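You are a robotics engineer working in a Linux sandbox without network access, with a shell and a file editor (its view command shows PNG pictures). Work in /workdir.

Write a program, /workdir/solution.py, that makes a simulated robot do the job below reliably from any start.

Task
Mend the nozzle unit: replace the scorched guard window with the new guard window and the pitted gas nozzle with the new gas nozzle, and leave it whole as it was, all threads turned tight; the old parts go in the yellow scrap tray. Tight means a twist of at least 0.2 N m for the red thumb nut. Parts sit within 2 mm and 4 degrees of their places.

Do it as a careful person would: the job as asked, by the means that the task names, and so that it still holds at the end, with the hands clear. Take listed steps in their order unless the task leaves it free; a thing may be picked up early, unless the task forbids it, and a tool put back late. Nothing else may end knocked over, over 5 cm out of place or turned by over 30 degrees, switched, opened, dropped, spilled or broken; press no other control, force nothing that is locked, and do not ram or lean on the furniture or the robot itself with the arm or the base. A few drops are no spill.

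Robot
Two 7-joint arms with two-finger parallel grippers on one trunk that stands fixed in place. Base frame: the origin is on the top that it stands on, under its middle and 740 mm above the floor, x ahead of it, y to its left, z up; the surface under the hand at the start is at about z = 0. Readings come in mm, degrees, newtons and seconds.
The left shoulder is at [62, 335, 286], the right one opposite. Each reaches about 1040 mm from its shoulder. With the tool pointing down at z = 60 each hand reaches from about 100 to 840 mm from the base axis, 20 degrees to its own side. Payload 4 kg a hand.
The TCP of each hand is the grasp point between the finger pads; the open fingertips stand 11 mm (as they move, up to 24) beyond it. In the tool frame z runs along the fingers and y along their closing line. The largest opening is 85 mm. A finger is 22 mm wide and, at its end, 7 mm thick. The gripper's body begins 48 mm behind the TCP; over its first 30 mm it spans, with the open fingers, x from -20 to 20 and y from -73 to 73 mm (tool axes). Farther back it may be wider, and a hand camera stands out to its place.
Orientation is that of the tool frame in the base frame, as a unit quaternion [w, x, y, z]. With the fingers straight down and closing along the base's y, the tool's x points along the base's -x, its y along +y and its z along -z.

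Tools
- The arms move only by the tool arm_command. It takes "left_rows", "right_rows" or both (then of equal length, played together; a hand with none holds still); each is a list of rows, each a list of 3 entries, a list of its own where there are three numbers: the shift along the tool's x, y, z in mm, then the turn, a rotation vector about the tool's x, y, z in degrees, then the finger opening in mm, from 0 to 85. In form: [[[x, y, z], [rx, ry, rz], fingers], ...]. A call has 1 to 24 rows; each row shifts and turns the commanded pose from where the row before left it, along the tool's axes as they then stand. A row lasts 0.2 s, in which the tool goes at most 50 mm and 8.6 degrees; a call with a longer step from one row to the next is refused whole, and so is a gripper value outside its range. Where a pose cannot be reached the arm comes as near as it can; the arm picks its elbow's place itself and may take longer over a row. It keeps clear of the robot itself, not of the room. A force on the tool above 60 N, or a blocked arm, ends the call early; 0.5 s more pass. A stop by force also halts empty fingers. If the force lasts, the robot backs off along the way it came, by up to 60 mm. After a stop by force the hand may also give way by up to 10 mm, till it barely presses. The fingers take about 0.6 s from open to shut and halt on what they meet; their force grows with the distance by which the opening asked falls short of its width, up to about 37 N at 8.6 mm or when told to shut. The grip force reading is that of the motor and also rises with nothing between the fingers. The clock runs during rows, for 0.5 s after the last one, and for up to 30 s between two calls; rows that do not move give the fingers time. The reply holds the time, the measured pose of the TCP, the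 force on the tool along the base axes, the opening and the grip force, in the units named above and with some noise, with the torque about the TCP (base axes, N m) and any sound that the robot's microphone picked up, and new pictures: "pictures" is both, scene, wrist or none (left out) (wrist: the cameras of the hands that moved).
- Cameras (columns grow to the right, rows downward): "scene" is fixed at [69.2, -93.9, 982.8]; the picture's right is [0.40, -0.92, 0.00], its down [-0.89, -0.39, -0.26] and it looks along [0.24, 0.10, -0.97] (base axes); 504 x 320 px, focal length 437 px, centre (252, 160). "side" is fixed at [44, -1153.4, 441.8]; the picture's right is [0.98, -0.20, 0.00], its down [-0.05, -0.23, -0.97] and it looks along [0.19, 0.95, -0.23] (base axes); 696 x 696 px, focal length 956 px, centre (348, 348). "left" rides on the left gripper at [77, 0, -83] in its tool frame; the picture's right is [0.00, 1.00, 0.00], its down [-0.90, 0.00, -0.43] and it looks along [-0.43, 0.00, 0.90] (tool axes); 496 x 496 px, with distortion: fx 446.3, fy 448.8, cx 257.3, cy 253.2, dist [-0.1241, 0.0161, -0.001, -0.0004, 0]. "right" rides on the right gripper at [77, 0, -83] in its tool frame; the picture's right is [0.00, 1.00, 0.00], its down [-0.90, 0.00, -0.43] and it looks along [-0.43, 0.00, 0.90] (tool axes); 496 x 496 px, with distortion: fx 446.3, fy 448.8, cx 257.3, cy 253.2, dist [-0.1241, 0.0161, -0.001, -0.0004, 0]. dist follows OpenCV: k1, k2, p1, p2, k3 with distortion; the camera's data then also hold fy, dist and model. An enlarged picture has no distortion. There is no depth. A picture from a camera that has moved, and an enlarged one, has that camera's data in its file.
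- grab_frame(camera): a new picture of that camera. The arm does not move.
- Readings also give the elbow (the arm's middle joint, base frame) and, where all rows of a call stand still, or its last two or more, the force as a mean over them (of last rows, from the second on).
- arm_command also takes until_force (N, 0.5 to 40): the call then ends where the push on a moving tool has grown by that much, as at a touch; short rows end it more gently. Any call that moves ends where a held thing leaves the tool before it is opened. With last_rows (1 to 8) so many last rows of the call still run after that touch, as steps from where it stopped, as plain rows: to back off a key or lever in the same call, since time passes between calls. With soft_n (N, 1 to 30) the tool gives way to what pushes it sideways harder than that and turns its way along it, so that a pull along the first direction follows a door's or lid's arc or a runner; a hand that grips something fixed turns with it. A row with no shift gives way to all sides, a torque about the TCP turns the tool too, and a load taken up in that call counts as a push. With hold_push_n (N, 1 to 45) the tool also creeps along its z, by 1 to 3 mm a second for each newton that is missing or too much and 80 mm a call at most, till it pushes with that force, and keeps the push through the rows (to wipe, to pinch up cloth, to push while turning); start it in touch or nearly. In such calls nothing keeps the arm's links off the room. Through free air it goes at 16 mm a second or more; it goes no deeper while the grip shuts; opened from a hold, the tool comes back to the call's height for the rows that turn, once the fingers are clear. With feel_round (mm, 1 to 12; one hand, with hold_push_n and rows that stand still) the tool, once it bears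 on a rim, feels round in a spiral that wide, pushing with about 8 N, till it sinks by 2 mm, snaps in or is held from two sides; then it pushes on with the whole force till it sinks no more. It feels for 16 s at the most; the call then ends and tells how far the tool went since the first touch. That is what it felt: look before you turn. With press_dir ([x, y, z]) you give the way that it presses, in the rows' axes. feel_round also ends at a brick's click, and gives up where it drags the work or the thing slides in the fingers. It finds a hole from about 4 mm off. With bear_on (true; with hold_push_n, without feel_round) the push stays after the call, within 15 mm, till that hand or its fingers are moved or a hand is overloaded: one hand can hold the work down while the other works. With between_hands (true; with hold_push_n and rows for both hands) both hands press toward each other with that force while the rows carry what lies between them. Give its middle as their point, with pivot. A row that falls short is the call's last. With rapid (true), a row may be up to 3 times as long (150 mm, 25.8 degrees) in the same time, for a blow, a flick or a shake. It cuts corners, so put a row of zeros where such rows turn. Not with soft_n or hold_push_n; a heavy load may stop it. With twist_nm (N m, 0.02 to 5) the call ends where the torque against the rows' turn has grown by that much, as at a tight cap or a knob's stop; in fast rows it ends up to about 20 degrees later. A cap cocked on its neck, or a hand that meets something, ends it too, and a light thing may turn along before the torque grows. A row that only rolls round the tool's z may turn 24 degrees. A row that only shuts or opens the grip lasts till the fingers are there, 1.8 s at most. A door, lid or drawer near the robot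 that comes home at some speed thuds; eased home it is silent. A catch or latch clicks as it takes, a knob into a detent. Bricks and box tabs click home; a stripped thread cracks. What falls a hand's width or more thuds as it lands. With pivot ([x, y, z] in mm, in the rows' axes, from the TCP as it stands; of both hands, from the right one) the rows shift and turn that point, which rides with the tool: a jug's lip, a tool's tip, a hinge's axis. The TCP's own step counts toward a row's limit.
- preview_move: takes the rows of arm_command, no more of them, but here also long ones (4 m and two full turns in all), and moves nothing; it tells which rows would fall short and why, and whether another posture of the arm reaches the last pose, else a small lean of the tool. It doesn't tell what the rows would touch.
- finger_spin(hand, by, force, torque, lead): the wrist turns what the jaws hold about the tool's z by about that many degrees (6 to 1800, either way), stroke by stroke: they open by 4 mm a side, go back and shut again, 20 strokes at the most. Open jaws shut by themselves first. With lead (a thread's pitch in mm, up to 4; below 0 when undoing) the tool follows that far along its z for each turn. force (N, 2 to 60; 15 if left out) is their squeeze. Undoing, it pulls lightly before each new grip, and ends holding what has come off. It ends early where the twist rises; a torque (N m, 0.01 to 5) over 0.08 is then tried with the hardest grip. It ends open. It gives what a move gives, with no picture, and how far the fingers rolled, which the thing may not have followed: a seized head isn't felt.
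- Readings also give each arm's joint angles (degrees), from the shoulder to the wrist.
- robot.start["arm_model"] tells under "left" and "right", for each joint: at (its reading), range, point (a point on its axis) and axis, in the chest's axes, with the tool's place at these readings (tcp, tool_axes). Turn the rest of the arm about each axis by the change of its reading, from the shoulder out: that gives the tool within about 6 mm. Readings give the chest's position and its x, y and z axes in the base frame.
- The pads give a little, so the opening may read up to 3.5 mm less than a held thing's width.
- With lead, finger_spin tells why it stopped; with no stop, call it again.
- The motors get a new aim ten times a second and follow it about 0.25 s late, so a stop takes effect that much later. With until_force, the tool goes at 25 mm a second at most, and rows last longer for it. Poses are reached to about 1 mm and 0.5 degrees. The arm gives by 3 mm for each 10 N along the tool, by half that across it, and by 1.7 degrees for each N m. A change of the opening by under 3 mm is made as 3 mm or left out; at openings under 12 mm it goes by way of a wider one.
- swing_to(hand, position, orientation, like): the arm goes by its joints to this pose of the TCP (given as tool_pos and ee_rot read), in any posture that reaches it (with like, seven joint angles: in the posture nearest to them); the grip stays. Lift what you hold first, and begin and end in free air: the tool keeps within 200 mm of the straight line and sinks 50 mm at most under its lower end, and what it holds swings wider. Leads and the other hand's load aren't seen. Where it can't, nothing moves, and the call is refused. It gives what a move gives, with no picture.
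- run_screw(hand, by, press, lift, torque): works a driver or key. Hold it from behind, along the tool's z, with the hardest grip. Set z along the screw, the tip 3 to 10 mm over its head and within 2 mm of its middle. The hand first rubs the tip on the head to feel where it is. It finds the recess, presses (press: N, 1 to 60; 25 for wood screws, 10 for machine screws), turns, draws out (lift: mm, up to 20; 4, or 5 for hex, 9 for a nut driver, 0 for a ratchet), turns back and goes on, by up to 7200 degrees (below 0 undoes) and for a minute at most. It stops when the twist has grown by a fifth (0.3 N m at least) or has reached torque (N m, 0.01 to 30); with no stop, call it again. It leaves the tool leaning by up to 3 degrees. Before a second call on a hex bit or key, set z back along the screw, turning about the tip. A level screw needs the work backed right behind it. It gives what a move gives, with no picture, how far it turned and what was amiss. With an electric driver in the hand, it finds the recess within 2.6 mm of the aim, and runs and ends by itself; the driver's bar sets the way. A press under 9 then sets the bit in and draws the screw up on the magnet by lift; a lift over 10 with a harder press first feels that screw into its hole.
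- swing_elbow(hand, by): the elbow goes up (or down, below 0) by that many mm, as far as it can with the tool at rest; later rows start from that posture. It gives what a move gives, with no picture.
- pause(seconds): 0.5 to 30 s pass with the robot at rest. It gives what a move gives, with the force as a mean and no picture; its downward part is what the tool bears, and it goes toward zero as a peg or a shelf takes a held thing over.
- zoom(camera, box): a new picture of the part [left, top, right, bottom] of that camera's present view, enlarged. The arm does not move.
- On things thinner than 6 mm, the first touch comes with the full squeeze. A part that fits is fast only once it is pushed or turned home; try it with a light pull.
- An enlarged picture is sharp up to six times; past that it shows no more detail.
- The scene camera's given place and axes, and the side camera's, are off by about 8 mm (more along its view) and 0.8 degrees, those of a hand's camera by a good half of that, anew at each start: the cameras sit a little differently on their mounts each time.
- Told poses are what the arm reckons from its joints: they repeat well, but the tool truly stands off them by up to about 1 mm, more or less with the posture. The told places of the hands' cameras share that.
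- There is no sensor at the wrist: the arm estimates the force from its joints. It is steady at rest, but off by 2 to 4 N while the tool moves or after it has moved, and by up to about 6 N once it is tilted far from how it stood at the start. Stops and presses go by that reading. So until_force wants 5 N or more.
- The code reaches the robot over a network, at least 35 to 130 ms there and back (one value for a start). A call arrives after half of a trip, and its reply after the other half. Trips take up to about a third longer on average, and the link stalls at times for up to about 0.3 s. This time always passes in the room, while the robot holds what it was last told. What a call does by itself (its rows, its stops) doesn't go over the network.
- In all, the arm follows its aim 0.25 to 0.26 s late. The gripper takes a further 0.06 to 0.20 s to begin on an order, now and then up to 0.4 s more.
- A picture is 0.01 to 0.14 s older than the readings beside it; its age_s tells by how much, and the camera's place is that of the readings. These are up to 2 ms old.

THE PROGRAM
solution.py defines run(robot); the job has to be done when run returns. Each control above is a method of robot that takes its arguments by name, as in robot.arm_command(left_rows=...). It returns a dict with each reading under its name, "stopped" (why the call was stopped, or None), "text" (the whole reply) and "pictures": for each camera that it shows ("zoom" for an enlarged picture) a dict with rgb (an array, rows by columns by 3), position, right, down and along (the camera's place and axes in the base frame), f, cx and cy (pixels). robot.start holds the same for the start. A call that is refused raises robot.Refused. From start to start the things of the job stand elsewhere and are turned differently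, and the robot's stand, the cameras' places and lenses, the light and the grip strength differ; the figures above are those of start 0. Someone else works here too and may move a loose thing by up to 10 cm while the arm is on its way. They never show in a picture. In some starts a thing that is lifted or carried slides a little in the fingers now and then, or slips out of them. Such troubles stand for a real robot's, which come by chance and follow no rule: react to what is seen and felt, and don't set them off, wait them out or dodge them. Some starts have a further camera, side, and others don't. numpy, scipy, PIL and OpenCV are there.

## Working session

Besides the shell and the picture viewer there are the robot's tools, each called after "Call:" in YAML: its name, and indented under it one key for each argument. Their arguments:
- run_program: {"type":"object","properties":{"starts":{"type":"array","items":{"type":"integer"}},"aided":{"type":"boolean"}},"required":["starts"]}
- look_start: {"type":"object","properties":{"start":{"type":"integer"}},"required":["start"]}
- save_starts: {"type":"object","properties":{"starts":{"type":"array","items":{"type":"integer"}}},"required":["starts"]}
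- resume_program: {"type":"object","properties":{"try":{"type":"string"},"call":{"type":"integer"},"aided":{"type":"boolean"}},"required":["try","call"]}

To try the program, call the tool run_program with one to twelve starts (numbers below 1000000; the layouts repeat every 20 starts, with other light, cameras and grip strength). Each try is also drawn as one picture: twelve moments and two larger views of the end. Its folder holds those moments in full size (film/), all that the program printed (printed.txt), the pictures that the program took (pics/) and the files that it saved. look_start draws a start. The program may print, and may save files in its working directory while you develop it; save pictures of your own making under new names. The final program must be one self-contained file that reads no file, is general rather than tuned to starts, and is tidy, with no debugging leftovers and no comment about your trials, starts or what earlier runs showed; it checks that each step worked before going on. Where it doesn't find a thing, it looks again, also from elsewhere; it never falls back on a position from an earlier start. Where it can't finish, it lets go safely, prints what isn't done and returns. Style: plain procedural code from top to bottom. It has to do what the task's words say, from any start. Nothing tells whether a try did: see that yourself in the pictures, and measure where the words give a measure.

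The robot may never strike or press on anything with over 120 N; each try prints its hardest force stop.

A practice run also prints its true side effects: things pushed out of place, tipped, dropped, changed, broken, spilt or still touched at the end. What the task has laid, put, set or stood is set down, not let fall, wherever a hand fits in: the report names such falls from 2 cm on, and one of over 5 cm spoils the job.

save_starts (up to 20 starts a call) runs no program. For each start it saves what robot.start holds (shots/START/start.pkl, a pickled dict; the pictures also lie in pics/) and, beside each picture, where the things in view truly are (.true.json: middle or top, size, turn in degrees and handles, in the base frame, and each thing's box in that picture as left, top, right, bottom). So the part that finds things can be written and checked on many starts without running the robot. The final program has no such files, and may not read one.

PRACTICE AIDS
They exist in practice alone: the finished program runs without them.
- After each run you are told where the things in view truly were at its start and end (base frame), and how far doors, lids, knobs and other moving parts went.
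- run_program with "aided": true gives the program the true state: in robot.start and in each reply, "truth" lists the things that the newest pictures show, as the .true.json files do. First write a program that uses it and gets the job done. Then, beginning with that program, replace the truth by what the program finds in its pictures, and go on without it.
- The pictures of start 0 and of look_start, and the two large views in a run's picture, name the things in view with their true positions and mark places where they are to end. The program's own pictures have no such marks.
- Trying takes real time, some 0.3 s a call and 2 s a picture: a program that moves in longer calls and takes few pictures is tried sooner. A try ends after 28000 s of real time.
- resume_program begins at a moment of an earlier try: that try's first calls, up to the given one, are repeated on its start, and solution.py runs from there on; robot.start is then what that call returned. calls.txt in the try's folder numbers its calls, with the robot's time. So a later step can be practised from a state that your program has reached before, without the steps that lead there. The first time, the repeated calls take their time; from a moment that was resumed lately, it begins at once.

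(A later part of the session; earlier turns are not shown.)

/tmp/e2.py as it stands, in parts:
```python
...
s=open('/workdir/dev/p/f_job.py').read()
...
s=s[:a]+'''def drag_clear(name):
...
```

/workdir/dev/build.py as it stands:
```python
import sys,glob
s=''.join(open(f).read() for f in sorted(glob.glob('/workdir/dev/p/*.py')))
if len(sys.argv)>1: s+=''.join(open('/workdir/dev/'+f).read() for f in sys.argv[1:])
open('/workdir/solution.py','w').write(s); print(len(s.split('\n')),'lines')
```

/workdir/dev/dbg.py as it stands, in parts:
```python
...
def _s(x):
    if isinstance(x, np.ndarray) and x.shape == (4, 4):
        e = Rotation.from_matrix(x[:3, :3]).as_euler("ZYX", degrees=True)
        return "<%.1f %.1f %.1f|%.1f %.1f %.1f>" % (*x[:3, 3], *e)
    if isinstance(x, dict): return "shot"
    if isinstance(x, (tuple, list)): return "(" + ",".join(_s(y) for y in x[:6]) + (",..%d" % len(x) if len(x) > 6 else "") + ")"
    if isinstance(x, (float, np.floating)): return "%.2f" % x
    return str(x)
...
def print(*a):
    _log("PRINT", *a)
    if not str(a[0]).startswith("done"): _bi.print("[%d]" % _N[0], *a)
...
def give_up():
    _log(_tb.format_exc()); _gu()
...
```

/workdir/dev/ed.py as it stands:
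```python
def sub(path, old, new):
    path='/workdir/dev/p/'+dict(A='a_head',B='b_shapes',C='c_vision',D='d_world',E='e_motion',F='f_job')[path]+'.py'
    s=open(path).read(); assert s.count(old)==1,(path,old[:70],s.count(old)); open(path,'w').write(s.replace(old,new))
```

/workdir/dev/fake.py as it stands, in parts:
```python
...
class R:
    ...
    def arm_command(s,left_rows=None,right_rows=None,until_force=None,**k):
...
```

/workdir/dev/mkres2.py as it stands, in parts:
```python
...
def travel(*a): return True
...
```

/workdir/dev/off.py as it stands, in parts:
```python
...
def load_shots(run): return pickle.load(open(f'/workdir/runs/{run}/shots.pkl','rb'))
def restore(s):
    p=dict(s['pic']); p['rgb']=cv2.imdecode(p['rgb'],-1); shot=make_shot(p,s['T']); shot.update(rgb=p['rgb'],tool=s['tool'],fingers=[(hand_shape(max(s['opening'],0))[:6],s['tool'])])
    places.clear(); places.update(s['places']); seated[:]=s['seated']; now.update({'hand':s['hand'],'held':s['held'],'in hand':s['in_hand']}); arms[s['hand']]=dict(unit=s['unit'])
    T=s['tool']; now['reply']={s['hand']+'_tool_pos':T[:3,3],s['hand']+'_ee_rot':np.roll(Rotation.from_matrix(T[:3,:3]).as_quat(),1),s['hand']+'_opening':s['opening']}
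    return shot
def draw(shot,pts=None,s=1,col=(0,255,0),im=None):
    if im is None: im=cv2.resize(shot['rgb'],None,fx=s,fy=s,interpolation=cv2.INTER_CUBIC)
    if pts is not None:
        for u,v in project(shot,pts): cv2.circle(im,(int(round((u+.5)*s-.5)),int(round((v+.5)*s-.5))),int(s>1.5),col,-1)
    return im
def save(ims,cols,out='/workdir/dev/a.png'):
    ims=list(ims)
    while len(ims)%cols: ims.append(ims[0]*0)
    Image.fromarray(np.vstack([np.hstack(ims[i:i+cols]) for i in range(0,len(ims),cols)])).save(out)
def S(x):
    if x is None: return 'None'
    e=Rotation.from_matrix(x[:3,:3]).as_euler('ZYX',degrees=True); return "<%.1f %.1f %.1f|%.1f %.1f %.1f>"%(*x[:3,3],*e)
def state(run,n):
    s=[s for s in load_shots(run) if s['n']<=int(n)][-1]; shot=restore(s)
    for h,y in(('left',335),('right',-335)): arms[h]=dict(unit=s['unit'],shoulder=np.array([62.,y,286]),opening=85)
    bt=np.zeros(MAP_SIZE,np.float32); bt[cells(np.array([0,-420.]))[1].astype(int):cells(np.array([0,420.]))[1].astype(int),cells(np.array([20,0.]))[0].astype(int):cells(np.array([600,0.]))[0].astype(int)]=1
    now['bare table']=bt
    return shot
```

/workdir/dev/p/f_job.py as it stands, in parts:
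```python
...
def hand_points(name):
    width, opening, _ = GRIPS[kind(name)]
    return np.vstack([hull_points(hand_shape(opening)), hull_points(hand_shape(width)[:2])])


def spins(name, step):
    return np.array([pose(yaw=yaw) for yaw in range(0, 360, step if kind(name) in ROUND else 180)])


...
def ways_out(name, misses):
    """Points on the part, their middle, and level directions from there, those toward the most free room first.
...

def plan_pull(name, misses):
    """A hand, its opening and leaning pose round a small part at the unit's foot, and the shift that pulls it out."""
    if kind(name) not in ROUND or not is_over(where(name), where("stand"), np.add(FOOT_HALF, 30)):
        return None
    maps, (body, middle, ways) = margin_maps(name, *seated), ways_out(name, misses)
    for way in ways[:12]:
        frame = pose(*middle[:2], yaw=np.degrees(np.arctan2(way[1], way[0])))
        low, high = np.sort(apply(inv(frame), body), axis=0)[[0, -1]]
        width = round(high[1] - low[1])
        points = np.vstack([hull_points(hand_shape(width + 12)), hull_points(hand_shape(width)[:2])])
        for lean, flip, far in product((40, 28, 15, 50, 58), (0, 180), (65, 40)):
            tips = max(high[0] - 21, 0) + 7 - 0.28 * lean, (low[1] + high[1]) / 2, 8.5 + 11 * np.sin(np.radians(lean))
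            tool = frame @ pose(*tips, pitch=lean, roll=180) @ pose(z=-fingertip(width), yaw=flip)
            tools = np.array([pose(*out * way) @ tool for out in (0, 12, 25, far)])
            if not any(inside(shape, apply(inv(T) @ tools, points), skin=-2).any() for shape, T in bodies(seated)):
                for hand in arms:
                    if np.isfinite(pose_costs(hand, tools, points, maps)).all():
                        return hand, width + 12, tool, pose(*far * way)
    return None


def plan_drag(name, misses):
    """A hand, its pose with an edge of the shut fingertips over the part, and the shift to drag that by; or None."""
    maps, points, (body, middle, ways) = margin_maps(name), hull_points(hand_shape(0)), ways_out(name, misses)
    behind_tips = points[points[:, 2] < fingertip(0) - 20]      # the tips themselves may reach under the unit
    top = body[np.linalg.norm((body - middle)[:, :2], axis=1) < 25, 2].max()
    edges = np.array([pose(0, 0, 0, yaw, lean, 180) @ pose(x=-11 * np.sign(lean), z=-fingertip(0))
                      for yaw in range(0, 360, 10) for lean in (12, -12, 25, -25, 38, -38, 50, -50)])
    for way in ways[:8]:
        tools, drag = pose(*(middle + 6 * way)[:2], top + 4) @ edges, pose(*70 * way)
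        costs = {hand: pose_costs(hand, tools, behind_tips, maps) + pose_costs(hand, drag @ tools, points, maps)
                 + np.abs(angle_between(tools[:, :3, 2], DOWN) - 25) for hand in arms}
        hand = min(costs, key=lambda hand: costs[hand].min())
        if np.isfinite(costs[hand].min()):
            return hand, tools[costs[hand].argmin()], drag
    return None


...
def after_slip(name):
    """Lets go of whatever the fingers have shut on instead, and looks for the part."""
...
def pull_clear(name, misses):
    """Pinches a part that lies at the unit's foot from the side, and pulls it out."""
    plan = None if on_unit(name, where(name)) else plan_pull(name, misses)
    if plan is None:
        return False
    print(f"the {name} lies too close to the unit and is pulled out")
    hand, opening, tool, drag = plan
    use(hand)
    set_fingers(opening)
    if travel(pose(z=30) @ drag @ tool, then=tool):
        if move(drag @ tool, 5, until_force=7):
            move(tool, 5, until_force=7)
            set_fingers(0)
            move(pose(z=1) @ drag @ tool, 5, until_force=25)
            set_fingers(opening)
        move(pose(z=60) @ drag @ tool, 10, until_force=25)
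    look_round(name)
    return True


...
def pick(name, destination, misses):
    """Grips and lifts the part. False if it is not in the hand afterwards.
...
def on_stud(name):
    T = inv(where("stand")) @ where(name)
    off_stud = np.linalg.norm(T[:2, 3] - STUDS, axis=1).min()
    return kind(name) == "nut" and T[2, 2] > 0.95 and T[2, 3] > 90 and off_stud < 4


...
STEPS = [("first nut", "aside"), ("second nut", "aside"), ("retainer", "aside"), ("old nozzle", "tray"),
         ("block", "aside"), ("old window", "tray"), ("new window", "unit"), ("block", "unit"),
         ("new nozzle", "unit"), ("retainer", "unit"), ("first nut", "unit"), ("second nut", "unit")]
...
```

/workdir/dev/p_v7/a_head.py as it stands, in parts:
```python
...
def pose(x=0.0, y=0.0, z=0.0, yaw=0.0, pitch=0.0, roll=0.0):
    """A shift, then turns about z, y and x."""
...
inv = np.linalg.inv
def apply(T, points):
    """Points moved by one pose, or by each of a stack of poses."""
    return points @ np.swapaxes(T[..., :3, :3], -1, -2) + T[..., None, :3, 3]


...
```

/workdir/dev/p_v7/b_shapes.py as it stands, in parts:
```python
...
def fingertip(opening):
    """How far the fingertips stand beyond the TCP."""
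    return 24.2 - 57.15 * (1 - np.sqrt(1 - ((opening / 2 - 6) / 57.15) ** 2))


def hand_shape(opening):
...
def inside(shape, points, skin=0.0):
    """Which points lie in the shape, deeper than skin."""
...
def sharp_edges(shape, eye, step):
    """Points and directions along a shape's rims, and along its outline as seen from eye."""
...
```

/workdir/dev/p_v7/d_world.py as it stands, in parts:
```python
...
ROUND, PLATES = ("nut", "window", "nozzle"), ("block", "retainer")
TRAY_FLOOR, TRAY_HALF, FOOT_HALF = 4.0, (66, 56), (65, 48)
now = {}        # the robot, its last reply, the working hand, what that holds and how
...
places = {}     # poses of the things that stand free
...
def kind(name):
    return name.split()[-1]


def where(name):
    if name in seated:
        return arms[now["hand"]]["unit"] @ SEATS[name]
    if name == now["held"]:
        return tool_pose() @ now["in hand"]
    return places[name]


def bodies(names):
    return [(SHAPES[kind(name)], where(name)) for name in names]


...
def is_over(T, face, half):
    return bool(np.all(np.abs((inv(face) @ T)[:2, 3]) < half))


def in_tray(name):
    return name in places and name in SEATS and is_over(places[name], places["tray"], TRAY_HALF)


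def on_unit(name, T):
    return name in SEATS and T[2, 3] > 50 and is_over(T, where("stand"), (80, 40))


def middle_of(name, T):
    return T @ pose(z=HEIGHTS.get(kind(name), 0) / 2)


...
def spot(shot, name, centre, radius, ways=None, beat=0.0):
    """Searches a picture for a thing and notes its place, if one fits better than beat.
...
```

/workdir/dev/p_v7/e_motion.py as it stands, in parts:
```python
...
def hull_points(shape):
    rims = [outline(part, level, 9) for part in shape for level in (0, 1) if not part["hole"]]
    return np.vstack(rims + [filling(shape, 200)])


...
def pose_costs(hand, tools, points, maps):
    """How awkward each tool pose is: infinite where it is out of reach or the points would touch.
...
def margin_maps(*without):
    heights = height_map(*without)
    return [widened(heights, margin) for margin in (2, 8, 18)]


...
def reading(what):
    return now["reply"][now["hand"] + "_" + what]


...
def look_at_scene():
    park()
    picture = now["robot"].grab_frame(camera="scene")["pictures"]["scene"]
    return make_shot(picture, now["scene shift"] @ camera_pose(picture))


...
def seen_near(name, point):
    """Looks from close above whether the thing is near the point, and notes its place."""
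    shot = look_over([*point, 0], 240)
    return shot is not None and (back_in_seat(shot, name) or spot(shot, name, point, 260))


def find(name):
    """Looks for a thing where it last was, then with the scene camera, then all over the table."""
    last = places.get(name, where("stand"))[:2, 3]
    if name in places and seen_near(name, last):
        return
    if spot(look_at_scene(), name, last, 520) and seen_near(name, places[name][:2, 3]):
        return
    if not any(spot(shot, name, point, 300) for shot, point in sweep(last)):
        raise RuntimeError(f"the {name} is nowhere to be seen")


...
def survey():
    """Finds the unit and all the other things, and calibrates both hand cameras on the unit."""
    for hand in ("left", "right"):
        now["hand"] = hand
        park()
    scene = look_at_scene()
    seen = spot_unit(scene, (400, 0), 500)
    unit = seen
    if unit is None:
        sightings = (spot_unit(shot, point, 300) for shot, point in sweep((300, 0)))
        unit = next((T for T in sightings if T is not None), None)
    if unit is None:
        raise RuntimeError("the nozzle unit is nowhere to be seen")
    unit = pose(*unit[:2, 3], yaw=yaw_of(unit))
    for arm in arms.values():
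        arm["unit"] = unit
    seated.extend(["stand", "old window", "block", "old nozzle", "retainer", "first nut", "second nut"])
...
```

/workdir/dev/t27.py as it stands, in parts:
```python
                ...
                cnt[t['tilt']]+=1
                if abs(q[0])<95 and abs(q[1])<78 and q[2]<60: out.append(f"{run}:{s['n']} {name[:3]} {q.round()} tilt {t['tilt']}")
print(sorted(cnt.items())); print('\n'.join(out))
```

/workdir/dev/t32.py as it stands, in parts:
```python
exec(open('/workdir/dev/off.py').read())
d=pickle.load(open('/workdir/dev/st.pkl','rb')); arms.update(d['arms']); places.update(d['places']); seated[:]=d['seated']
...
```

```bash
cd /workdir; cp -r dev/p dev/p_v8a; cat > dev/inj_f.py <<'E'

# ================= development only: lets parts fall beside the unit's foot, to exercise the recovery
_bring = bring
def look_round(name): find(name)
def bring(name, destination):
    rng = np.random.default_rng(int(abs(where("stand")[0, 3] * 1000)) + _N[0])
    try:
        if on_stud(name): _bring(name, "aside")
        if name not in places or places[name][2, 2] < 0.99: return
        if not any(pick(name, "aside", m) for m in range(3)): return
        r = {"nut": 13.5, "nozzle": 17, "window": 21}[kind(name)]; maps = margin_maps()
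        for _ in range(12):
            at = where("stand") @ pose(rng.uniform(-60, 60), rng.choice([-1, 1]) * (27 + r + rng.uniform(-5, 4)), 128)
            tools = at @ spins(name, 15) @ inv(now["in hand"])
            costs = pose_costs(now["hand"], tools, hand_points(name), maps)
            if np.isfinite(costs.min()) and travel(tools[costs.argmin()]): break
        T = where(name); z = [0, 0, 0]; h = now["hand"]
        now["robot"].arm_command(**{h + "_rows": [[z, z, reading("opening") + 10]] * 5})
        now["robot"].arm_command(**{h + "_rows": [[z, z, 0]]})
        raise Slipped
    except Slipped:
        try: after_slip(name)
        except RuntimeError as e: print("LOST", e); return
    print("FELL", name, _s(inv(where("stand")) @ middle_of(name, where(name))))
    try: _bring(name, "aside"); print("OK", name)
    except RuntimeError as e: print("FAILED", e)
    if now["held"]: give_up()
def check_tray(): pass
STEPS[:] = [(n, "aside") for n in ("new nozzle", "new window", "first nut") * 2]
E
python3 dev/build.py dbg.py inj_f.py
```

```text
1690 lines
```

Call:
run_program:
  starts: [808,805,803,809]
  aided: true

```text
start 808: the program ran to its end; ended at 882 s after 483 calls; force stops 0; side effects: none; picture: runs/037_start808/film.png
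truly, at the start (base frame, mm): new guard window middle [430.0, 274.0, 7.0], turned 99.0 degrees; cross jet block middle [335.0, -20.0, 79.0], turned -90.0 degrees; new gas nozzle middle [421.0, 190.0, 24.0], turned -23.0 degrees; nozzle retainer middle [335.0, -20.0, 95.0], turned -90.0 degrees; red thumb nut middle [335.0, 32.0, 106.0], turned -90.0 degrees; red thumb nut middle [335.0, -72.0, 106.0], turned -90.0 degrees; pitted gas nozzle middle [335.0, -20.0, 110.0], turned -90.0 degrees; yellow scrap tray top [380.0, -332.0, 4.0], turned -72.0 degrees; nozzle unit leaflet middle [599.0, -123.0, 133.0], turned -88.0 degrees; yellow scrap tray middle [380.0, -332.0, 15.0], turned -72.0 degrees
truly, at the end (base frame, mm): new guard window middle [211.0, -171.0, 7.0], turned -114.0 degrees; cross jet block middle [335.0, -20.0, 79.0], turned -90.0 degrees; new gas nozzle middle [210.0, -19.0, 24.0], turned -131.0 degrees; nozzle retainer middle [335.0, -20.0, 95.0], turned -90.0 degrees; red thumb nut middle [336.0, 132.0, 8.0], turned 48.0 degrees; red thumb nut middle [335.0, -72.0, 106.0], turned -90.0 degrees; pitted gas nozzle middle [335.0, -20.0, 110.0], turned -90.0 degrees; yellow scrap tray top [380.0, -332.0, 4.0], turned -72.0 degrees
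[47] the new nozzle slipped out of the fingers
[52] FELL new nozzle <-33.6 37.7 30.0|44.6 -0.0 0.0>
[52] the new nozzle lies too close to the unit and is pulled out
[88] OK new nozzle
[103] the new window slipped out of the fingers
[116] FELL new window <53.9 138.7 7.0|-45.0 0.0 -0.0>
[136] OK new window
[202] the first nut slipped out of the fingers
[207] FELL first nut <-26.6 147.0 8.0|-0.3 -0.0 180.0>
[207] the first nut can't be gripped where it lies and is dragged clear
[223] the first nut can't be gripped where it lies and is dragged clear
[253] OK first nut
[268] the new nozzle slipped out of the fingers
[273] FELL new nozzle <11.2 72.3 24.0|45.4 0.0 0.0>
[292] OK new nozzle
[307] the new window slipped out of the fingers
[312] FELL new window <10.7 65.5 21.0|54.0 0.0 90.0>
[312] the new window lies too close to the unit and is pulled out
[375] OK new window
[390] the first nut slipped out of the fingers
[395] FELL first nut <-6.5 76.2 8.0|-45.0 -0.0 -180.0>
[480] OK first nut
t=882 calls=483 cpu=122

start 805: the program ran to its end; ended at 1034 s after 533 calls; force stops 0; side effects: none; picture: runs/037_start805/film.png
truly, at the start (base frame, mm): new guard window middle [335.0, 150.0, 7.0], turned 33.0 degrees; cross jet block middle [285.0, 30.0, 79.0], turned -90.0 degrees; new gas nozzle middle [291.0, 226.0, 24.0], turned -91.0 degrees; nozzle retainer middle [285.0, 30.0, 95.0], turned -90.0 degrees; red thumb nut middle [285.0, 82.0, 106.0], turned -90.0 degrees; red thumb nut middle [285.0, -22.0, 106.0], turned -90.0 degrees; pitted gas nozzle middle [285.0, 30.0, 110.0], turned -90.0 degrees; yellow scrap tray top [157.0, -138.0, 4.0], turned -96.0 degrees; nozzle unit leaflet middle [541.0, 145.0, 133.0], turned -92.0 degrees
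truly, at the end (base frame, mm): new guard window middle [310.0, -121.0, 7.0], turned 173.0 degrees; cross jet block middle [285.0, 30.0, 79.0], turned -90.0 degrees; new gas nozzle middle [411.0, -120.0, 24.0], turned -139.0 degrees; nozzle retainer middle [285.0, 30.0, 95.0], turned -90.0 degrees; red thumb nut middle [285.0, 82.0, 106.0], turned -90.0 degrees; red thumb nut middle [160.0, 58.0, 8.0], turned 128.0 degrees; pitted gas nozzle middle [285.0, 30.0, 110.0], turned -90.0 degrees; yellow scrap tray top [156.0, -124.0, 4.0], turned -94.0 degrees
[47] the new nozzle slipped out of the fingers
[68] FELL new nozzle <-50.2 32.2 30.0|-177.0 -0.0 -0.0>
[68] the new nozzle can't be gripped where it lies and is dragged clear
[79] the new nozzle can't be gripped where it lies and is dragged clear
[89] the new nozzle can't be gripped where it lies and is dragged clear
[112] the new nozzle can't be gripped where it lies and is dragged clear
[131] the new nozzle can't be gripped where it lies and is dragged clear
[146] the new nozzle can't be gripped where it lies and is dragged clear
[179] OK new nozzle
[201] the new window slipped out of the fingers
[214] FELL new window <-36.0 -125.0 7.0|-134.9 -0.0 0.0>
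[233] OK new window
[299] the first nut slipped out of the fingers
[304] FELL first nut <-24.9 -123.7 8.0|-119.9 -0.0 -180.0>
[348] OK first nut
[363] the new nozzle slipped out of the fingers
[368] FELL new nozzle <-58.0 -67.3 13.1|63.1 -0.0 101.3>
[368] the new nozzle lies too close to the unit and is pulled out
[431] OK new nozzle
[446] the new window slipped out of the fingers
[451] FELL new window <-13.2 -136.3 7.0|135.1 -0.0 0.0>
[470] OK new window
[488] the first nut slipped out of the fingers
[510] FELL first nut <8.9 47.1 14.0|-165.2 -0.0 0.0>
[530] OK first nut
t=1034 calls=533 cpu=176

start 803: the program ran to its end; ended at 831 s after 421 calls; force stops 0; side effects: none; picture: runs/037_start803/film.png
truly, at the start (base frame, mm): new guard window middle [586.0, 18.0, 7.0], turned -5.0 degrees; cross jet block middle [470.0, -15.0, 79.0], turned 0.0 degrees; new gas nozzle middle [514.0, 63.0, 24.0], turned 122.0 degrees; nozzle retainer middle [470.0, -15.0, 95.0], turned 0.0 degrees; red thumb nut middle [418.0, -15.0, 106.0], turned 0.0 degrees; red thumb nut middle [522.0, -15.0, 106.0], turned 0.0 degrees; pitted gas nozzle middle [470.0, -15.0, 110.0], turned 0.0 degrees; yellow scrap tray top [736.0, -84.0, 4.0], turned -15.0 degrees; nozzle unit leaflet middle [527.0, 208.0, 133.0], turned 2.0 degrees; yellow scrap tray middle [736.0, -84.0, 15.0], turned -15.0 degrees
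truly, at the end (base frame, mm): new guard window middle [319.0, -66.0, 7.0], turned 52.0 degrees; cross jet block middle [470.0, -15.0, 79.0], turned 0.0 degrees; new gas nozzle middle [384.0, 121.0, 13.0], turned 98.0 degrees; nozzle retainer middle [470.0, -15.0, 95.0], turned 0.0 degrees; red thumb nut middle [418.0, -15.0, 106.0], turned 0.0 degrees; red thumb nut middle [467.0, -140.0, 8.0], turned -53.0 degrees; pitted gas nozzle middle [470.0, -15.0, 110.0], turned 0.0 degrees; yellow scrap tray top [736.0, -84.0, 4.0], turned -15.0 degrees; bracket leaflet middle [470.0, 591.0, 133.0], turned 180.0 degrees
[46] the new nozzle slipped out of the fingers
[59] FELL new nozzle <29.7 -112.9 13.1|104.1 -0.0 -101.3>
[59] the new nozzle can't be gripped where it lies and is dragged clear
[74] the new nozzle can't be gripped where it lies and is dragged clear
[85] the new nozzle can't be gripped where it lies and is dragged clear
[150] FAILED the new nozzle is nowhere to be seen
[165] the new window slipped out of the fingers
[178] FELL new window <20.8 -116.4 7.0|134.9 -0.0 -0.0>
[208] the new window can't be gripped where it lies and is dragged clear
[223] the new window can't be gripped where it lies and is dragged clear
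[234] OK new window
[300] the first nut slipped out of the fingers
[314] FELL first nut <-34.7 -103.7 8.0|104.6 -0.0 -0.0>
[337] OK first nut
[355] the new window slipped out of the fingers
[360] FELL new window <36.5 197.5 7.0|45.0 -0.0 0.0>
[379] OK new window
[394] the first nut slipped out of the fingers
[399] FELL first nut <36.2 42.9 14.0|45.3 -0.0 0.0>
[418] OK first nut
t=831 calls=421 cpu=189

start 809: the program ran to its end; ended at 1260 s after 684 calls; force stops 0; side effects: none; picture: runs/037_start809/film.png
truly, at the start (base frame, mm): new guard window middle [386.0, 109.0, 7.0], turned 110.0 degrees; cross jet block middle [285.0, 130.0, 79.0], turned -90.0 degrees; new gas nozzle middle [206.0, 133.0, 24.0], turned 128.0 degrees; nozzle retainer middle [285.0, 130.0, 95.0], turned -90.0 degrees; red thumb nut middle [285.0, 182.0, 106.0], turned -90.0 degrees; red thumb nut middle [285.0, 78.0, 106.0], turned -90.0 degrees; pitted gas nozzle middle [285.0, 130.0, 110.0], turned -90.0 degrees; yellow scrap tray top [219.0, -173.0, 4.0], turned -89.0 degrees; nozzle unit leaflet middle [550.0, 197.0, 133.0], turned -91.0 degrees; yellow scrap tray middle [219.0, -173.0, 15.0], turned -89.0 degrees
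truly, at the end (base frame, mm): new guard window middle [335.0, -19.0, 7.0], turned -75.0 degrees; cross jet block middle [285.0, 130.0, 79.0], turned -90.0 degrees; new gas nozzle middle [48.0, 54.0, 12.0], turned 83.0 degrees; nozzle retainer middle [285.0, 130.0, 95.0], turned -90.0 degrees; red thumb nut middle [285.0, 182.0, 106.0], turned -90.0 degrees; red thumb nut middle [432.0, -95.0, 8.0], turned -164.0 degrees; pitted gas nozzle middle [285.0, 130.0, 110.0], turned -90.0 degrees; yellow scrap tray top [219.0, -173.0, 4.0], turned -89.0 degrees
[46] the new nozzle slipped out of the fingers
[51] FELL new nozzle <-82.0 225.0 13.1|-127.4 -0.0 -101.3>
[51] the new nozzle can't be gripped where it lies and is dragged clear
[62] the new nozzle can't be gripped where it lies and is dragged clear
[73] the new nozzle can't be gripped where it lies and is dragged clear
[84] the new nozzle can't be gripped where it lies and is dragged clear
[95] the new nozzle can't be gripped where it lies and is dragged clear
[106] the new nozzle can't be gripped where it lies and is dragged clear
[117] the new nozzle can't be gripped where it lies and is dragged clear
[128] the new nozzle can't be gripped where it lies and is dragged clear
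[139] the new nozzle can't be gripped where it lies and is dragged clear
[150] the new nozzle can't be gripped where it lies and is dragged clear
[161] the new nozzle can't be gripped where it lies and is dragged clear
[172] the new nozzle can't be gripped where it lies and is dragged clear
[183] FAILED the new nozzle could not be put where it belongs
[202] the new window slipped out of the fingers
[207] FELL new window <18.1 -73.9 7.0|-119.9 -0.0 0.0>
[226] OK new window
[293] the first nut slipped out of the fingers
[298] FELL first nut <48.7 -154.5 8.0|-119.8 -0.0 0.0>
[298] the first nut can't be gripped where it lies and is dragged clear
[309] the first nut can't be gripped where it lies and is dragged clear
[320] the first nut can't be gripped where it lies and is dragged clear
[331] the first nut can't be gripped where it lies and is dragged clear
[342] the first nut can't be gripped where it lies and is dragged clear
[353] the first nut can't be gripped where it lies and is dragged clear
[364] the first nut can't be gripped where it lies and is dragged clear
[375] the first nut can't be gripped where it lies and is dragged clear
[443] the first nut slipped out of the fingers
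[487] the first nut can't be gripped where it lies and is dragged clear
[543] OK first nut
[563] the new window slipped out of the fingers
[576] FELL new window <-105.6 207.0 7.0|-120.2 -0.0 0.0>
[576] the new window can't be gripped where it lies and is dragged clear
[606] OK new window
[621] the first nut slipped out of the fingers
[626] FELL first nut <-70.7 198.9 13.5|-80.8 -0.0 -90.0>
[626] the first nut can't be gripped where it lies and is dragged clear
[680] OK first nut
t=1260 calls=684 cpu=169
```

```bash
cd /workdir; f(){ awk -v a=$2 -v b=$3 '$1>=a && $1<=b' runs/$1/log.txt | grep -v 'measure shot\|back_in_seat\|look_over\|PRINT\|-> \(pick\|drag\|find\|pull\)\|plan_grips\|pull_clear\|pictures\|  find\|  pick\|travel <' | sed 's/arm_comma//; s/ Tz.*el [-0-9,]* / /; s/  */ /g' | cut -c1-190; }; f 037_start809 296 335; echo; f 037_start809 50 75; echo; f 037_start803 57 96
```

```text
297 576.6 * R 5 <348.1 208.3 239.7|59.7 0.1 179.9> o 38.1 F [ 0.2 -1.1 1.4] 
298 577.3 spot shot first nut -> True <439.4 179.4 0.0|-29.7 0.0 -0.0>ERR [-2.6 4.4 -4. ] yaw 0.0 tilt 43 cpu 1.4
298 577.3 bring first nut aside
298 577.3 drag_clear first nut 0
299 580.5 * R 1 <348.2 208.2 239.8|59.7 0.1 179.9> o 0.0 F [ 0.3 -1. 1.7] 
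301 583.4 * R 11 <385.8 233.8 76.6|-0.0 -25.1 -179.9> o 0.0 F [ 0.2 -0.6 1.2] 
302 587.2 * R 16 {'until_force': 7} <435.2 184.1 46.3|0.1 -25.1 180.0> o 0.0 F [-0.5 0.5 0.8] 
303 589.3 * R 9 {'until_force': 7} <435.2 188.0 35.5|-0.0 -25.4 -179.4> o 0.0 F [ 0.9 -1.4 0.5] STOP stopped in row 8 (right hand): the force on the tool changed by as much as was asked; the
304 593.5 * R 18 {'hold_push_n': 10} <402.5 236.3 25.6|-0.3 -26.2 -179.6> o 0.0 F [ 5.5 -8.9 15.2] 
305 594.4 * R 2 <395.4 237.8 75.9|0.2 -25.2 -179.5> o 0.0 F [0.3 0.5 0.1] 
306 595.6 * R 1 <395.4 238.1 76.0|0.2 -25.2 -179.5> o 38.1 F [0.3 0.5 0. ] 
308 598.1 * R 9 <475.0 143.4 239.8|-45.2 -0.2 -179.7> o 38.1 F [-0.5 -0.1 0.1] 
309 598.9 spot shot first nut -> True <439.6 175.0 -0.0|-29.7 0.0 -0.0>ERR [-2.4 4. -4. ] yaw 0.0 tilt 43 cpu 1.1
309 598.9 drag_clear first nut 1
310 601.8 * R 1 <474.8 142.9 240.1|-45.2 0.0 -179.9> o 0.0 F [ 0.4 -0.4 0.7] 
312 604.0 * R 8 <386.0 229.6 75.8|-10.0 -25.2 180.0> o 0.0 F [ 0.4 -0.9 0.7] 
313 607.8 * R 16 {'until_force': 7} <436.3 177.7 46.6|-10.1 -25.1 -180.0> o 0.0 F [ 0.3 -0.9 2. ] 
314 609.4 * R 9 {'until_force': 7} <436.5 178.7 40.5|-10.0 -25.1 180.0> o 0.0 F [ 0. -0.8 1.6] STOP stopped in row 5 (right hand): the force on the tool changed by as much as was asked; the 
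315 613.6 * R 18 {'hold_push_n': 10} <407.0 221.8 25.7|-10.4 -26.1 179.8> o 0.0 F [ 6.5 -9.7 18.2] 
316 614.6 * R 2 <399.0 224.2 74.2|-9.8 -25.1 179.7> o 0.0 F [ 0.5 -0.3 -0.2] 
317 615.8 * R 1 <399.4 224.5 74.6|-10.0 -25.1 179.9> o 38.1 F [ 0.4 -0.2 0.6] 
319 618.1 * R 8 <475.8 138.0 240.4|-45.0 0.3 -180.0> o 38.1 F [ 0.7 0.6 -0.5] 
320 618.8 spot shot first nut -> True <439.6 174.3 -0.0|-29.7 -0.0 0.0>ERR [-2.4 4.3 -4. ] yaw 0.0 tilt 43 cpu 1.2
320 618.8 drag_clear first nut 2
321 621.9 * R 1 <475.8 138.0 240.4|-44.9 0.3 -180.0> o 0.0 F [ 0.4 0.7 -0.6] 
323 624.1 * R 8 <385.9 229.0 76.4|-9.9 -25.2 180.0> o 0.0 F [ 0.5 -1.7 1.9] 
324 627.9 * R 16 {'until_force': 7} <435.2 177.4 45.6|-10.0 -25.1 180.0> o 0.0 F [-0.5 0.2 0.9] 
325 629.4 * R 9 {'until_force': 7} <434.1 178.1 40.3|-9.9 -25.0 180.0> o 0.0 F [ 0.9 -1.1 1.6] STOP stopped in row 5 (right hand): the force on the tool changed by as much as was asked; the 
326 633.6 * R 18 {'hold_push_n': 10} <404.4 221.4 25.5|-10.4 -26.0 -180.0> o 0.0 F [ 6.5 -10.1 16.9] 
327 634.6 * R 2 <397.3 224.1 75.5|-10.3 -24.8 179.8> o 0.0 F [-0.1 -0.4 0.9] 
328 635.7 * R 1 <397.4 224.6 75.8|-10.4 -25.1 -179.9> o 38.1 F [-0.1 -0.9 1.2] 
330 638.1 * R 8 <476.3 137.4 240.4|-44.7 0.1 179.7> o 38.1 F [-0.3 0.5 0.1] 
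331 638.8 spot shot first nut -> True <440.0 161.5 0.0|-29.7 -0.0 0.0>ERR [-2. 0.5 -2. ] yaw 0.0 tilt 15 cpu 1.0
331 638.8 drag_clear first nut 3
332 641.5 * R 1 <476.3 137.5 240.1|-44.7 -0.0 179.6> o 0.0 F [-0.5 0.2 0.3] 
334 644.0 * R 9 <402.0 228.8 76.9|-0.3 -25.1 -179.6> o 0.0 F [ 0.1 -1. 0.9] 
335 647.8 * R 16 {'until_force': 7} <437.6 166.1 46.9|-0.0 -25.0 179.7> o 0.0 F [-0.5 0. 0.7] 

 50 105.1 * R 4 <254.7 161.0 239.4|75.0 -0.1 -179.9> o 44.0 F [ 0.6 -1.2 0.9] 
 51 105.9 spot shot new nozzle -> True <45.4 29.8 17.9|-37.4 -0.0 -101.3>ERR [-0.3 0.5 0.1] yaw 0.0 tilt 102 cpu 1.7
 51 105.9 bring new nozzle aside
 51 105.9 drag_clear new nozzle 0
 52 110.3 * R 1 <254.7 161.0 239.2|75.0 -0.1 -179.9> o 0.0 F [ 1. -1.4 0.8] 
 54 112.6 * R 8 <96.0 116.6 94.3|60.0 38.1 -179.9> o 0.0 F [-0.1 -1.2 2. ] 
 55 116.3 * R 16 {'until_force': 7} <60.7 55.9 64.9|60.0 37.9 -179.7> o 0.0 F [ 1.9 -0.3 2.6] 
 56 118.5 * R 9 {'until_force': 7} <61.3 55.3 50.5|60.0 38.0 -179.8> o 0.0 F [ 1.2 -0.4 3.9] STOP stopped in row 8 (right hand): the force on the tool changed by as much as was asked; the co
 57 122.7 * R 18 {'hold_push_n': 10} <82.2 93.2 25.1|60.1 39.1 179.8> o 0.0 F [-1.8 -9.6 19.4] 
 58 123.7 * R 2 <84.1 95.3 79.6|59.5 37.8 179.9> o 0.0 F [0.7 0.5 0.5] 
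 59 124.8 * R 1 <83.9 95.5 79.5|59.5 37.8 179.9> o 45.0 F [0.9 0.3 1.2] 
 61 128.0 * R 12 <97.6 31.1 240.8|0.3 0.2 179.9> o 45.0 F [ 0.4 -0.2 0.7] 
 62 128.7 spot shot new nozzle -> True <45.6 29.7 17.8|-37.1 0.0 -101.3>ERR [-0.2 0.4 1.1] yaw 0.0 tilt 102 cpu 1.7
 62 128.7 drag_clear new nozzle 1
 63 132.8 * R 1 <97.5 30.2 240.7|0.5 0.3 179.9> o 0.0 F [ 0.7 -0.2 0.9] 
 65 135.8 * R 12 <112.9 103.7 93.7|59.6 38.1 179.5> o 0.0 F [ 0.2 -1.3 3.8] 
 66 139.6 * R 16 {'until_force': 7} <62.6 54.9 63.7|59.8 38.0 179.9> o 0.0 F [0.9 0.2 3.2] 
 67 141.6 * R 9 {'until_force': 7} <62.8 54.9 50.4|59.7 38.0 180.0> o 0.0 F [ 0.5 -0.8 4.8] STOP stopped in row 7 (right hand): the force on the tool changed by as much as was asked; the com
 68 145.8 * R 18 {'hold_push_n': 10} <96.6 82.3 25.1|60.1 38.7 -179.7> o 0.0 F [-5.1 -7.1 16.9] 
 69 146.8 * R 2 <99.4 82.6 80.1|60.1 37.6 -179.5> o 0.0 F [1.4 0.2 1.7] 
 70 147.9 * R 1 <99.3 82.6 79.8|60.3 37.7 -179.6> o 44.3 F [1.3 0.5 2. ] 
 72 151.1 * R 12 <97.6 31.5 240.2|-0.2 -0.0 179.8> o 44.3 F [2. 1.1 0.2] 
 73 151.8 spot shot new nozzle -> True <51.3 24.5 17.8|-32.5 0.0 -101.3>ERR [-1.1 0.4 1.1] yaw 0.0 tilt 102 cpu 1.7
 73 151.8 drag_clear new nozzle 2
 74 156.7 * R 1 <97.5 31.6 239.9|-0.1 0.1 179.8> o 0.0 F [1.9 0.9 0.3] 

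 57 108.4 * R 24 <531.5 -89.7 265.6|-38.6 0.3 -180.0> o 44.4 F [ 1.3 -1.5 -0.9] 
 58 110.0 * R 5 <452.0 54.5 240.1|-45.2 0.2 179.8> o 44.4 F [ 1. 0.2 -0.3] 
 59 110.7 spot shot new nozzle -> True <418.0 92.7 17.8|-75.9 -0.0 -101.3>ERR [0.8 2.4 0.1] yaw 0.0 tilt 102 cpu 2.1
 59 110.7 bring new nozzle aside
 59 110.7 drag_clear new nozzle 0
 59 110.7 park
 61 120.0 * R 24 <313.2 -688.3 366.6|-8.4 -0.1 179.8> o 44.4 F [ 1. 0.1 -1.2] 
 62 121.7 * R 5 <190.1 -729.6 379.7|-2.2 -0.1 -179.9> o 44.4 F [ 1.8 0.2 -2.5] 
 62 121.7 -> park None 
 63 124.0 * L 1 <189.4 729.7 379.9|1.9 0.1 -180.0> o 0.0 F [-1.5 0.4 -1.6] 
 65 129.7 * L 24 <385.6 66.4 131.3|-107.3 -11.6 -180.0> o 0.0 F [-1.3 -0.3 0.1] 
 66 130.6 * L 2 <371.5 49.9 94.4|-109.8 -12.0 180.0> o 0.0 F [-1.3 -1.2 -0.8] 
 67 134.4 * L 16 {'until_force': 7} <432.7 86.0 64.5|-109.8 -12.0 -179.9> o 0.0 F [-2.8 -2.3 -2.2] 
 68 136.1 * L 9 {'until_force': 7} <432.3 86.1 55.3|-109.8 -12.0 -179.9> o 0.0 F [-1.1 -3.4 -2.1] STOP stopped in row 6 (left hand): the force on the tool changed by as much as was asked; th
 69 140.3 * L 18 {'hold_push_n': 10} <373.5 44.7 25.5|-109.9 -11.7 -179.3> o 0.0 F [ 6.1 1.6 10. ] 
 70 141.2 * L 2 <369.8 44.2 80.7|-110.3 -11.9 -179.6> o 0.0 F [-2.3 -2.7 -1. ] 
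 71 142.6 * L 1 <369.9 44.4 81.0|-110.3 -12.0 -179.7> o 43.6 F [-1.7 -2.3 -1.2] 
 73 144.6 * L 6 <406.1 43.4 240.4|-104.9 -0.3 -180.0> o 43.6 F [-2. -1.6 -0.3] 
 74 145.4 spot shot new nozzle -> True <405.8 98.5 17.8|-84.8 -0.0 -101.3>ERR [1.2 0.6 0.1] yaw 0.0 tilt 102 cpu 1.9
 74 145.4 drag_clear new nozzle 1
 75 150.6 * L 1 <406.0 43.5 240.1|-104.9 -0.2 -179.9> o 0.0 F [-2. -1.6 -0.4] 
 77 153.0 * L 8 <360.7 61.0 94.6|-140.2 25.0 179.6> o 0.0 F [-2. -0.2 0.7] 
 78 156.8 * L 16 {'until_force': 7} <422.8 96.6 65.4|-140.0 24.7 -180.0> o 0.0 F [-2.3 0.4 1.5] 
 79 158.8 * L 9 {'until_force': 7} <423.0 96.2 53.7|-140.0 24.7 -180.0> o 0.0 F [-2.5 2.7 -0.2] STOP stopped in row 7 (left hand): the force on the tool changed by as much as was asked; the 
 80 163.0 * L 18 {'hold_push_n': 10} <380.5 75.0 26.2|-139.6 25.8 -179.5> o 0.0 F [ 5.2 4.5 20.2] 
 81 164.0 * L 2 <375.5 72.5 78.1|-140.0 24.9 -179.9> o 0.0 F [ 0.2 -0.9 -0.5] 
 82 165.2 * L 1 <375.5 72.5 77.8|-140.0 24.9 180.0> o 44.4 F [ 0. -0.7 -0.8] 
 84 167.1 * L 6 <369.7 62.3 239.9|-135.0 -0.0 -179.9> o 44.4 F [-2.1 -0.3 -0.2] 
 85 167.8 spot shot new nozzle -> True <377.3 110.8 17.9|-84.8 0.0 -101.3>ERR [0.8 1. 1.1] yaw 0.0 tilt 102 cpu 1.5
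 85 167.8 drag_clear new nozzle 2
 86 172.1 * L 1 <369.7 62.3 239.8|-135.0 -0.1 180.0> o 0.0 F [-2.1 -0.3 -0.2] 
 88 174.0 * L 6 <345.4 57.4 94.5|-119.9 25.2 -180.0> o 0.0 F [-2.2 -0.2 0. ] 
 89 177.7 * L 16 {'until_force': 7} <395.6 106.4 63.9|-120.0 25.1 180.0> o 0.0 F [-2.8 -0.5 0.3] 
 90 179.7 * L 9 {'until_force': 7} <396.1 105.2 52.7|-120.0 25.2 -179.9> o 0.0 F [-3.8 -0.4 2.1] STOP stopped in row 7 (left hand): the force on the tool changed by as much as was asked; the
 91 183.9 * L 18 {'hold_push_n': 10} <359.9 74.3 26.0|-119.5 25.7 -179.4> o 0.0 F [ 6.5 8.4 16.9] 
 92 184.9 * L 2 <355.5 71.0 78.0|-120.0 24.7 -179.6> o 0.0 F [-2.7 1. -1.3] 
 93 186.1 * L 1 <355.4 70.5 77.4|-120.0 24.8 -179.8> o 44.0 F [-1.4 2. -0.1] 
 95 188.0 * L 6 <351.8 66.3 240.2|-120.3 0.4 -179.9> o 44.0 F [-1.5 0. -2.9] 
 96 188.7 spot shot new nozzle -> False <377.3 110.8 17.9|-84.8 0.0 -101.3>ERR [16.8 -8. 0.1] yaw 0.0 tilt 102 cpu 0.7
 96 188.7 park
```

```bash
cd /workdir; cat > dev/t33.py <<'E'
exec(open('/workdir/dev/off.py').read())
ims=[]
for a in sys.argv[1:]:
    run,n=a.split(':'); s=[s for s in load_shots(run) if s['n']<=int(n)][-1]; shot=restore(s)
    pts=np.vstack([apply(T,sharp_edges(sh,apply(inv(T),shot['T'][None,:3,3])[0],4)[0]) for sh,T in bodies(['leaflet'])])
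    im=draw(shot,pts); cv2.putText(im,f"{run}:{s['n']}",(5,20),0,.6,(255,0,255),2); ims.append(im)
save(ims,3)
E
python3 dev/t33.py 037_start803:59 037_start803:85 037_start803:96 037_start809:298 037_start809:309 037_start809:51
```

```text
(no output)
```

View /workdir/dev/a.png

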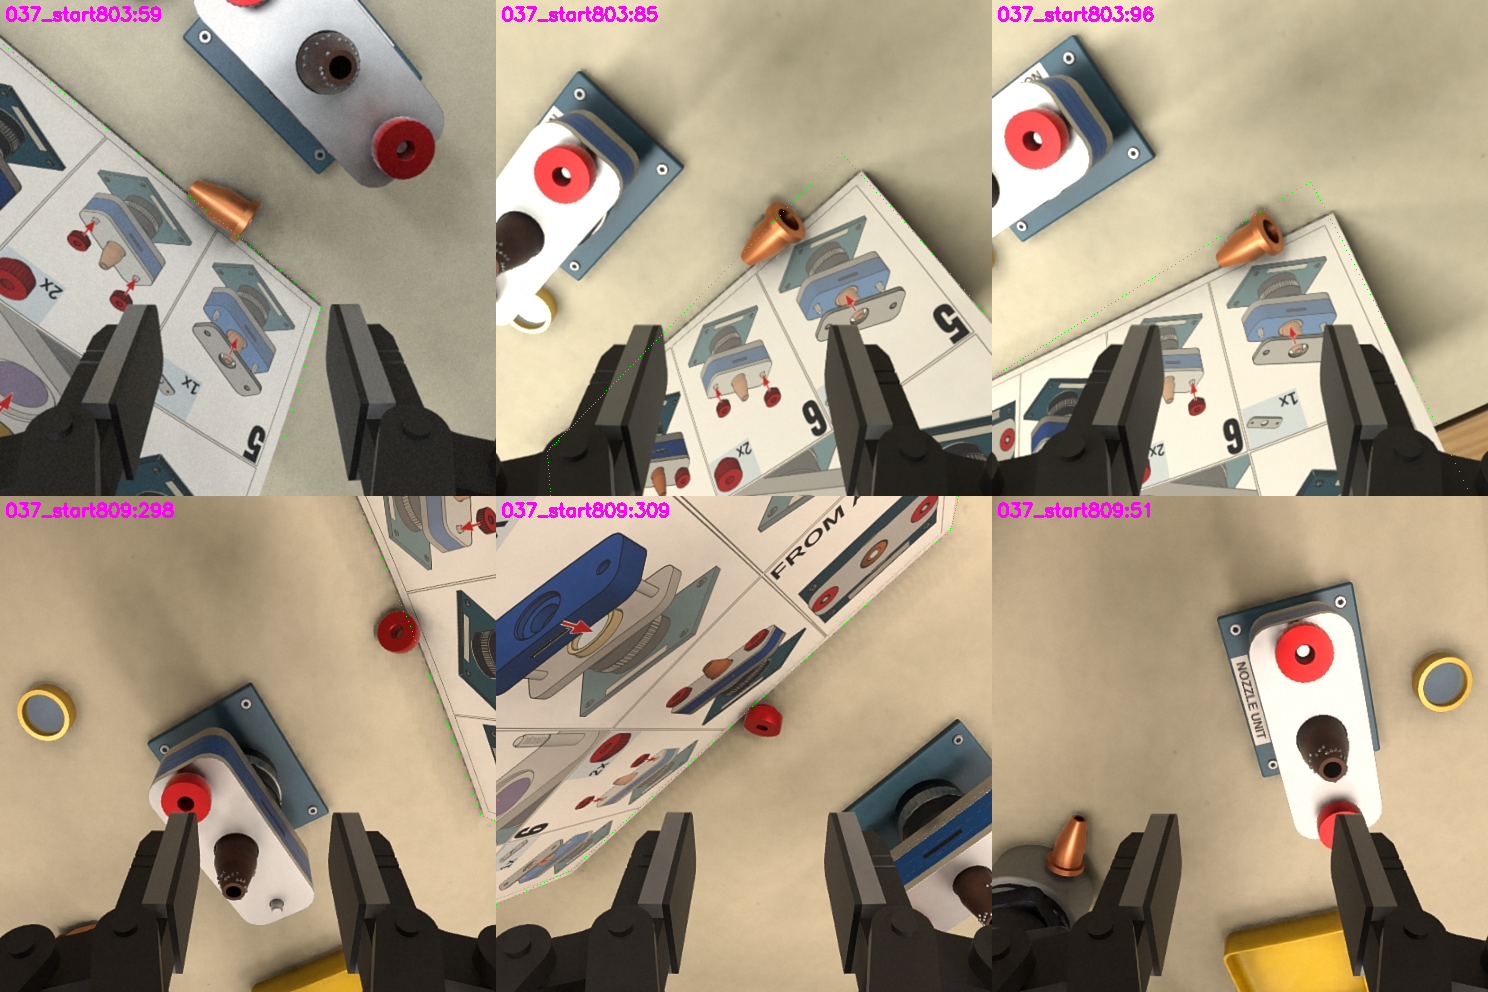

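```bash
cd /workdir; python3 - <<'E'
exec(open('/workdir/dev/ed.py').read())
s=open('/workdir/dev/p/f_job.py').read()
a=s.index('def plan_pull(name, misses):'); b=s.index('def plan_drag(name, misses):')
new='''def plan_pull(name, misses):
    """A hand, its opening and pose round the near side of a small part, and the shift that pulls that out; or None."""
    maps, (body, middle, ways) = margin_maps(name, *seated), ways_out(name, misses)
    floor = 8.5 if is_over(pose(*middle), where("stand"), np.add(FOOT_HALF, 25)) else 3.5
    for far, way in [*product((65, 40), ways[:6]), *product((40, 22), ways[:12])]:
        frame = pose(*middle[:2], floor, np.degrees(np.arctan2(way[1], way[0])))
        low, high = np.sort(apply(inv(frame), body), axis=0)[[0, -1]]
        width = round(high[1] - low[1])
        points = np.vstack([hull_points(hand_shape(width + 12)), hull_points(hand_shape(width)[:2])])
        shifts = np.array([pose(*out * way[:2], up) for out, up in ((0, 0), (12, 0), (far, 0), (far, 30), (far, 60))])
        for lean, flip in product((28, 15, 40, 50, 58, 0), (0, 180)):
            tips = max(high[0] - 21, 0) + 7 - 0.28 * lean, (low[1] + high[1]) / 2, 11 * np.sin(np.radians(lean))
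            tools = shifts @ frame @ pose(*tips, pitch=lean, roll=180) @ pose(z=-fingertip(width), yaw=flip)
            costs = {hand: pose_costs(hand, tools, points, maps).sum() for hand in arms}
            touching = (inside(shape, apply(inv(T) @ tools, points), skin=-2).any() for shape, T in bodies(seated))
            if np.isfinite(min(costs.values())) and not any(touching):
                return min(costs, key=costs.get), width + 12, tools[0], shifts[2]
    return None


'''
s=s[:a]+new+s[b:]
open('/workdir/dev/p/f_job.py','w').write(s)
sub('F','''    """Pinches a part that lies at the unit's foot from the side, and pulls it out."""
    plan = None if on_unit(name, where(name)) else plan_pull(name, misses)
''','''    """Pinches a small part that lies close to something from the side, and pulls it out."""
    plan = None if kind(name) in PLATES or in_tray(name) or on_unit(name, where(name)) else plan_pull(name, misses)
''')
sub('F','lies too close to the unit and is pulled out',"can't be gripped where it lies and is pulled clear")
sub('E','''    if spot(look_at_scene(), name, last, 520) and seen_near(name, places[name][:2, 3]):
''','''    scene = look_at_scene()
    spot(scene, "leaflet", where("stand")[:2, 3], 360)
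    if spot(scene, name, last, 520) and seen_near(name, places[name][:2, 3]):
''')
E
cat > dev/t34.py <<'E'
exec(open('/workdir/dev/off.py').read())
for run,n,name in [('037_start803',59,'new nozzle'),('037_start803',74,'new nozzle'),('037_start803',208,'new window'),('037_start809',298,'first nut'),('037_start809',51,'new nozzle'),('037_start809',576,'new window'),('037_start809',626,'first nut'),('037_start808',207,'first nut'),('037_start808',52,'new nozzle'),('037_start808',312,'new window'),('037_start805',68,'new nozzle'),('037_start805',368,'new nozzle'),('036_start708',3,'old nozzle')]:
    shot=state(run,n); c=apply(shot['T'],np.array([[0,0,shot['T'][2,3]]]))[0]; spot(shot,name,c[:2],260); t=time.time()
    p=plan_pull(name,0); print(run,n,name,S(middle_of(name,places[name])),'->',p and (p[:2],S(p[2]),p[3][:2,3]),'%.1fs'%(time.time()-t))
E
python3 dev/t34.py
```

```text
037_start803 59 new nozzle <440.7 98.3 13.1|-75.6 -0.0 -101.3> -> None 1.0s
037_start803 74 new nozzle <429.2 100.3 13.1|-85.3 -0.0 -101.3> -> None 1.1s
037_start803 208 new window <449.4 102.0 7.0|-45.2 -0.0 0.0> -> None 0.6s
037_start809 298 first nut <439.4 179.4 8.0|-29.7 0.0 -0.0> -> None 0.6s
037_start809 51 new nozzle <59.7 48.5 13.1|-37.4 -0.0 -101.3> -> (('right', 52), '<58.4 62.5 28.5|75.0 28.0 180.0>', array([ 5.69, 21.25])) 0.4s
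037_start809 576 new window <78.0 24.8 7.0|-30.2 -0.0 0.0> -> None 0.9s
037_start809 626 first nut <86.0 59.8 13.5|7.0 -0.0 -90.0> -> (('right', 35), '<93.2 65.1 29.5|30.0 15.0 180.0>', array([34.64, 20.  ])) 0.4s
037_start808 207 first nut <482.5 7.8 8.0|-90.1 0.0 180.0> -> (('right', 39), '<473.5 7.8 29.2|0.0 -15.0 180.0>', array([-22.,   0.])) 0.6s
037_start808 52 new nozzle <372.8 13.7 30.0|-45.4 -0.0 0.0> -> (('left', 46), '<382.5 16.3 34.1|-165.0 -28.0 -180.0>', array([38.64, 10.35])) 0.2s
037_start808 312 new window <400.6 -30.6 21.0|-35.9 0.0 90.0> -> (('left', 56), '<408.0 -26.4 32.5|-150.0 -15.0 -180.0>', array([34.64, 20.  ])) 0.3s
037_start805 68 new nozzle <251.7 -20.7 30.0|-87.5 -0.0 -0.0> -> (('left', 45), '<242.0 -23.3 34.2|15.0 -28.0 180.0>', array([-21.25,  -5.69])) 0.6s
037_start805 368 new nozzle <354.2 -27.8 13.1|153.6 0.0 101.3> -> (('left', 49), '<367.3 -21.7 33.8|-135.0 -28.0 -180.0>', array([45.96, 45.96])) 0.1s
036_start708 3 old nozzle <379.4 -59.2 13.1|80.2 0.0 101.3> -> (('left', 47), '<392.0 -55.7 33.6|-180.0 -15.0 -180.0>', array([65.,  0.])) 0.1s
```

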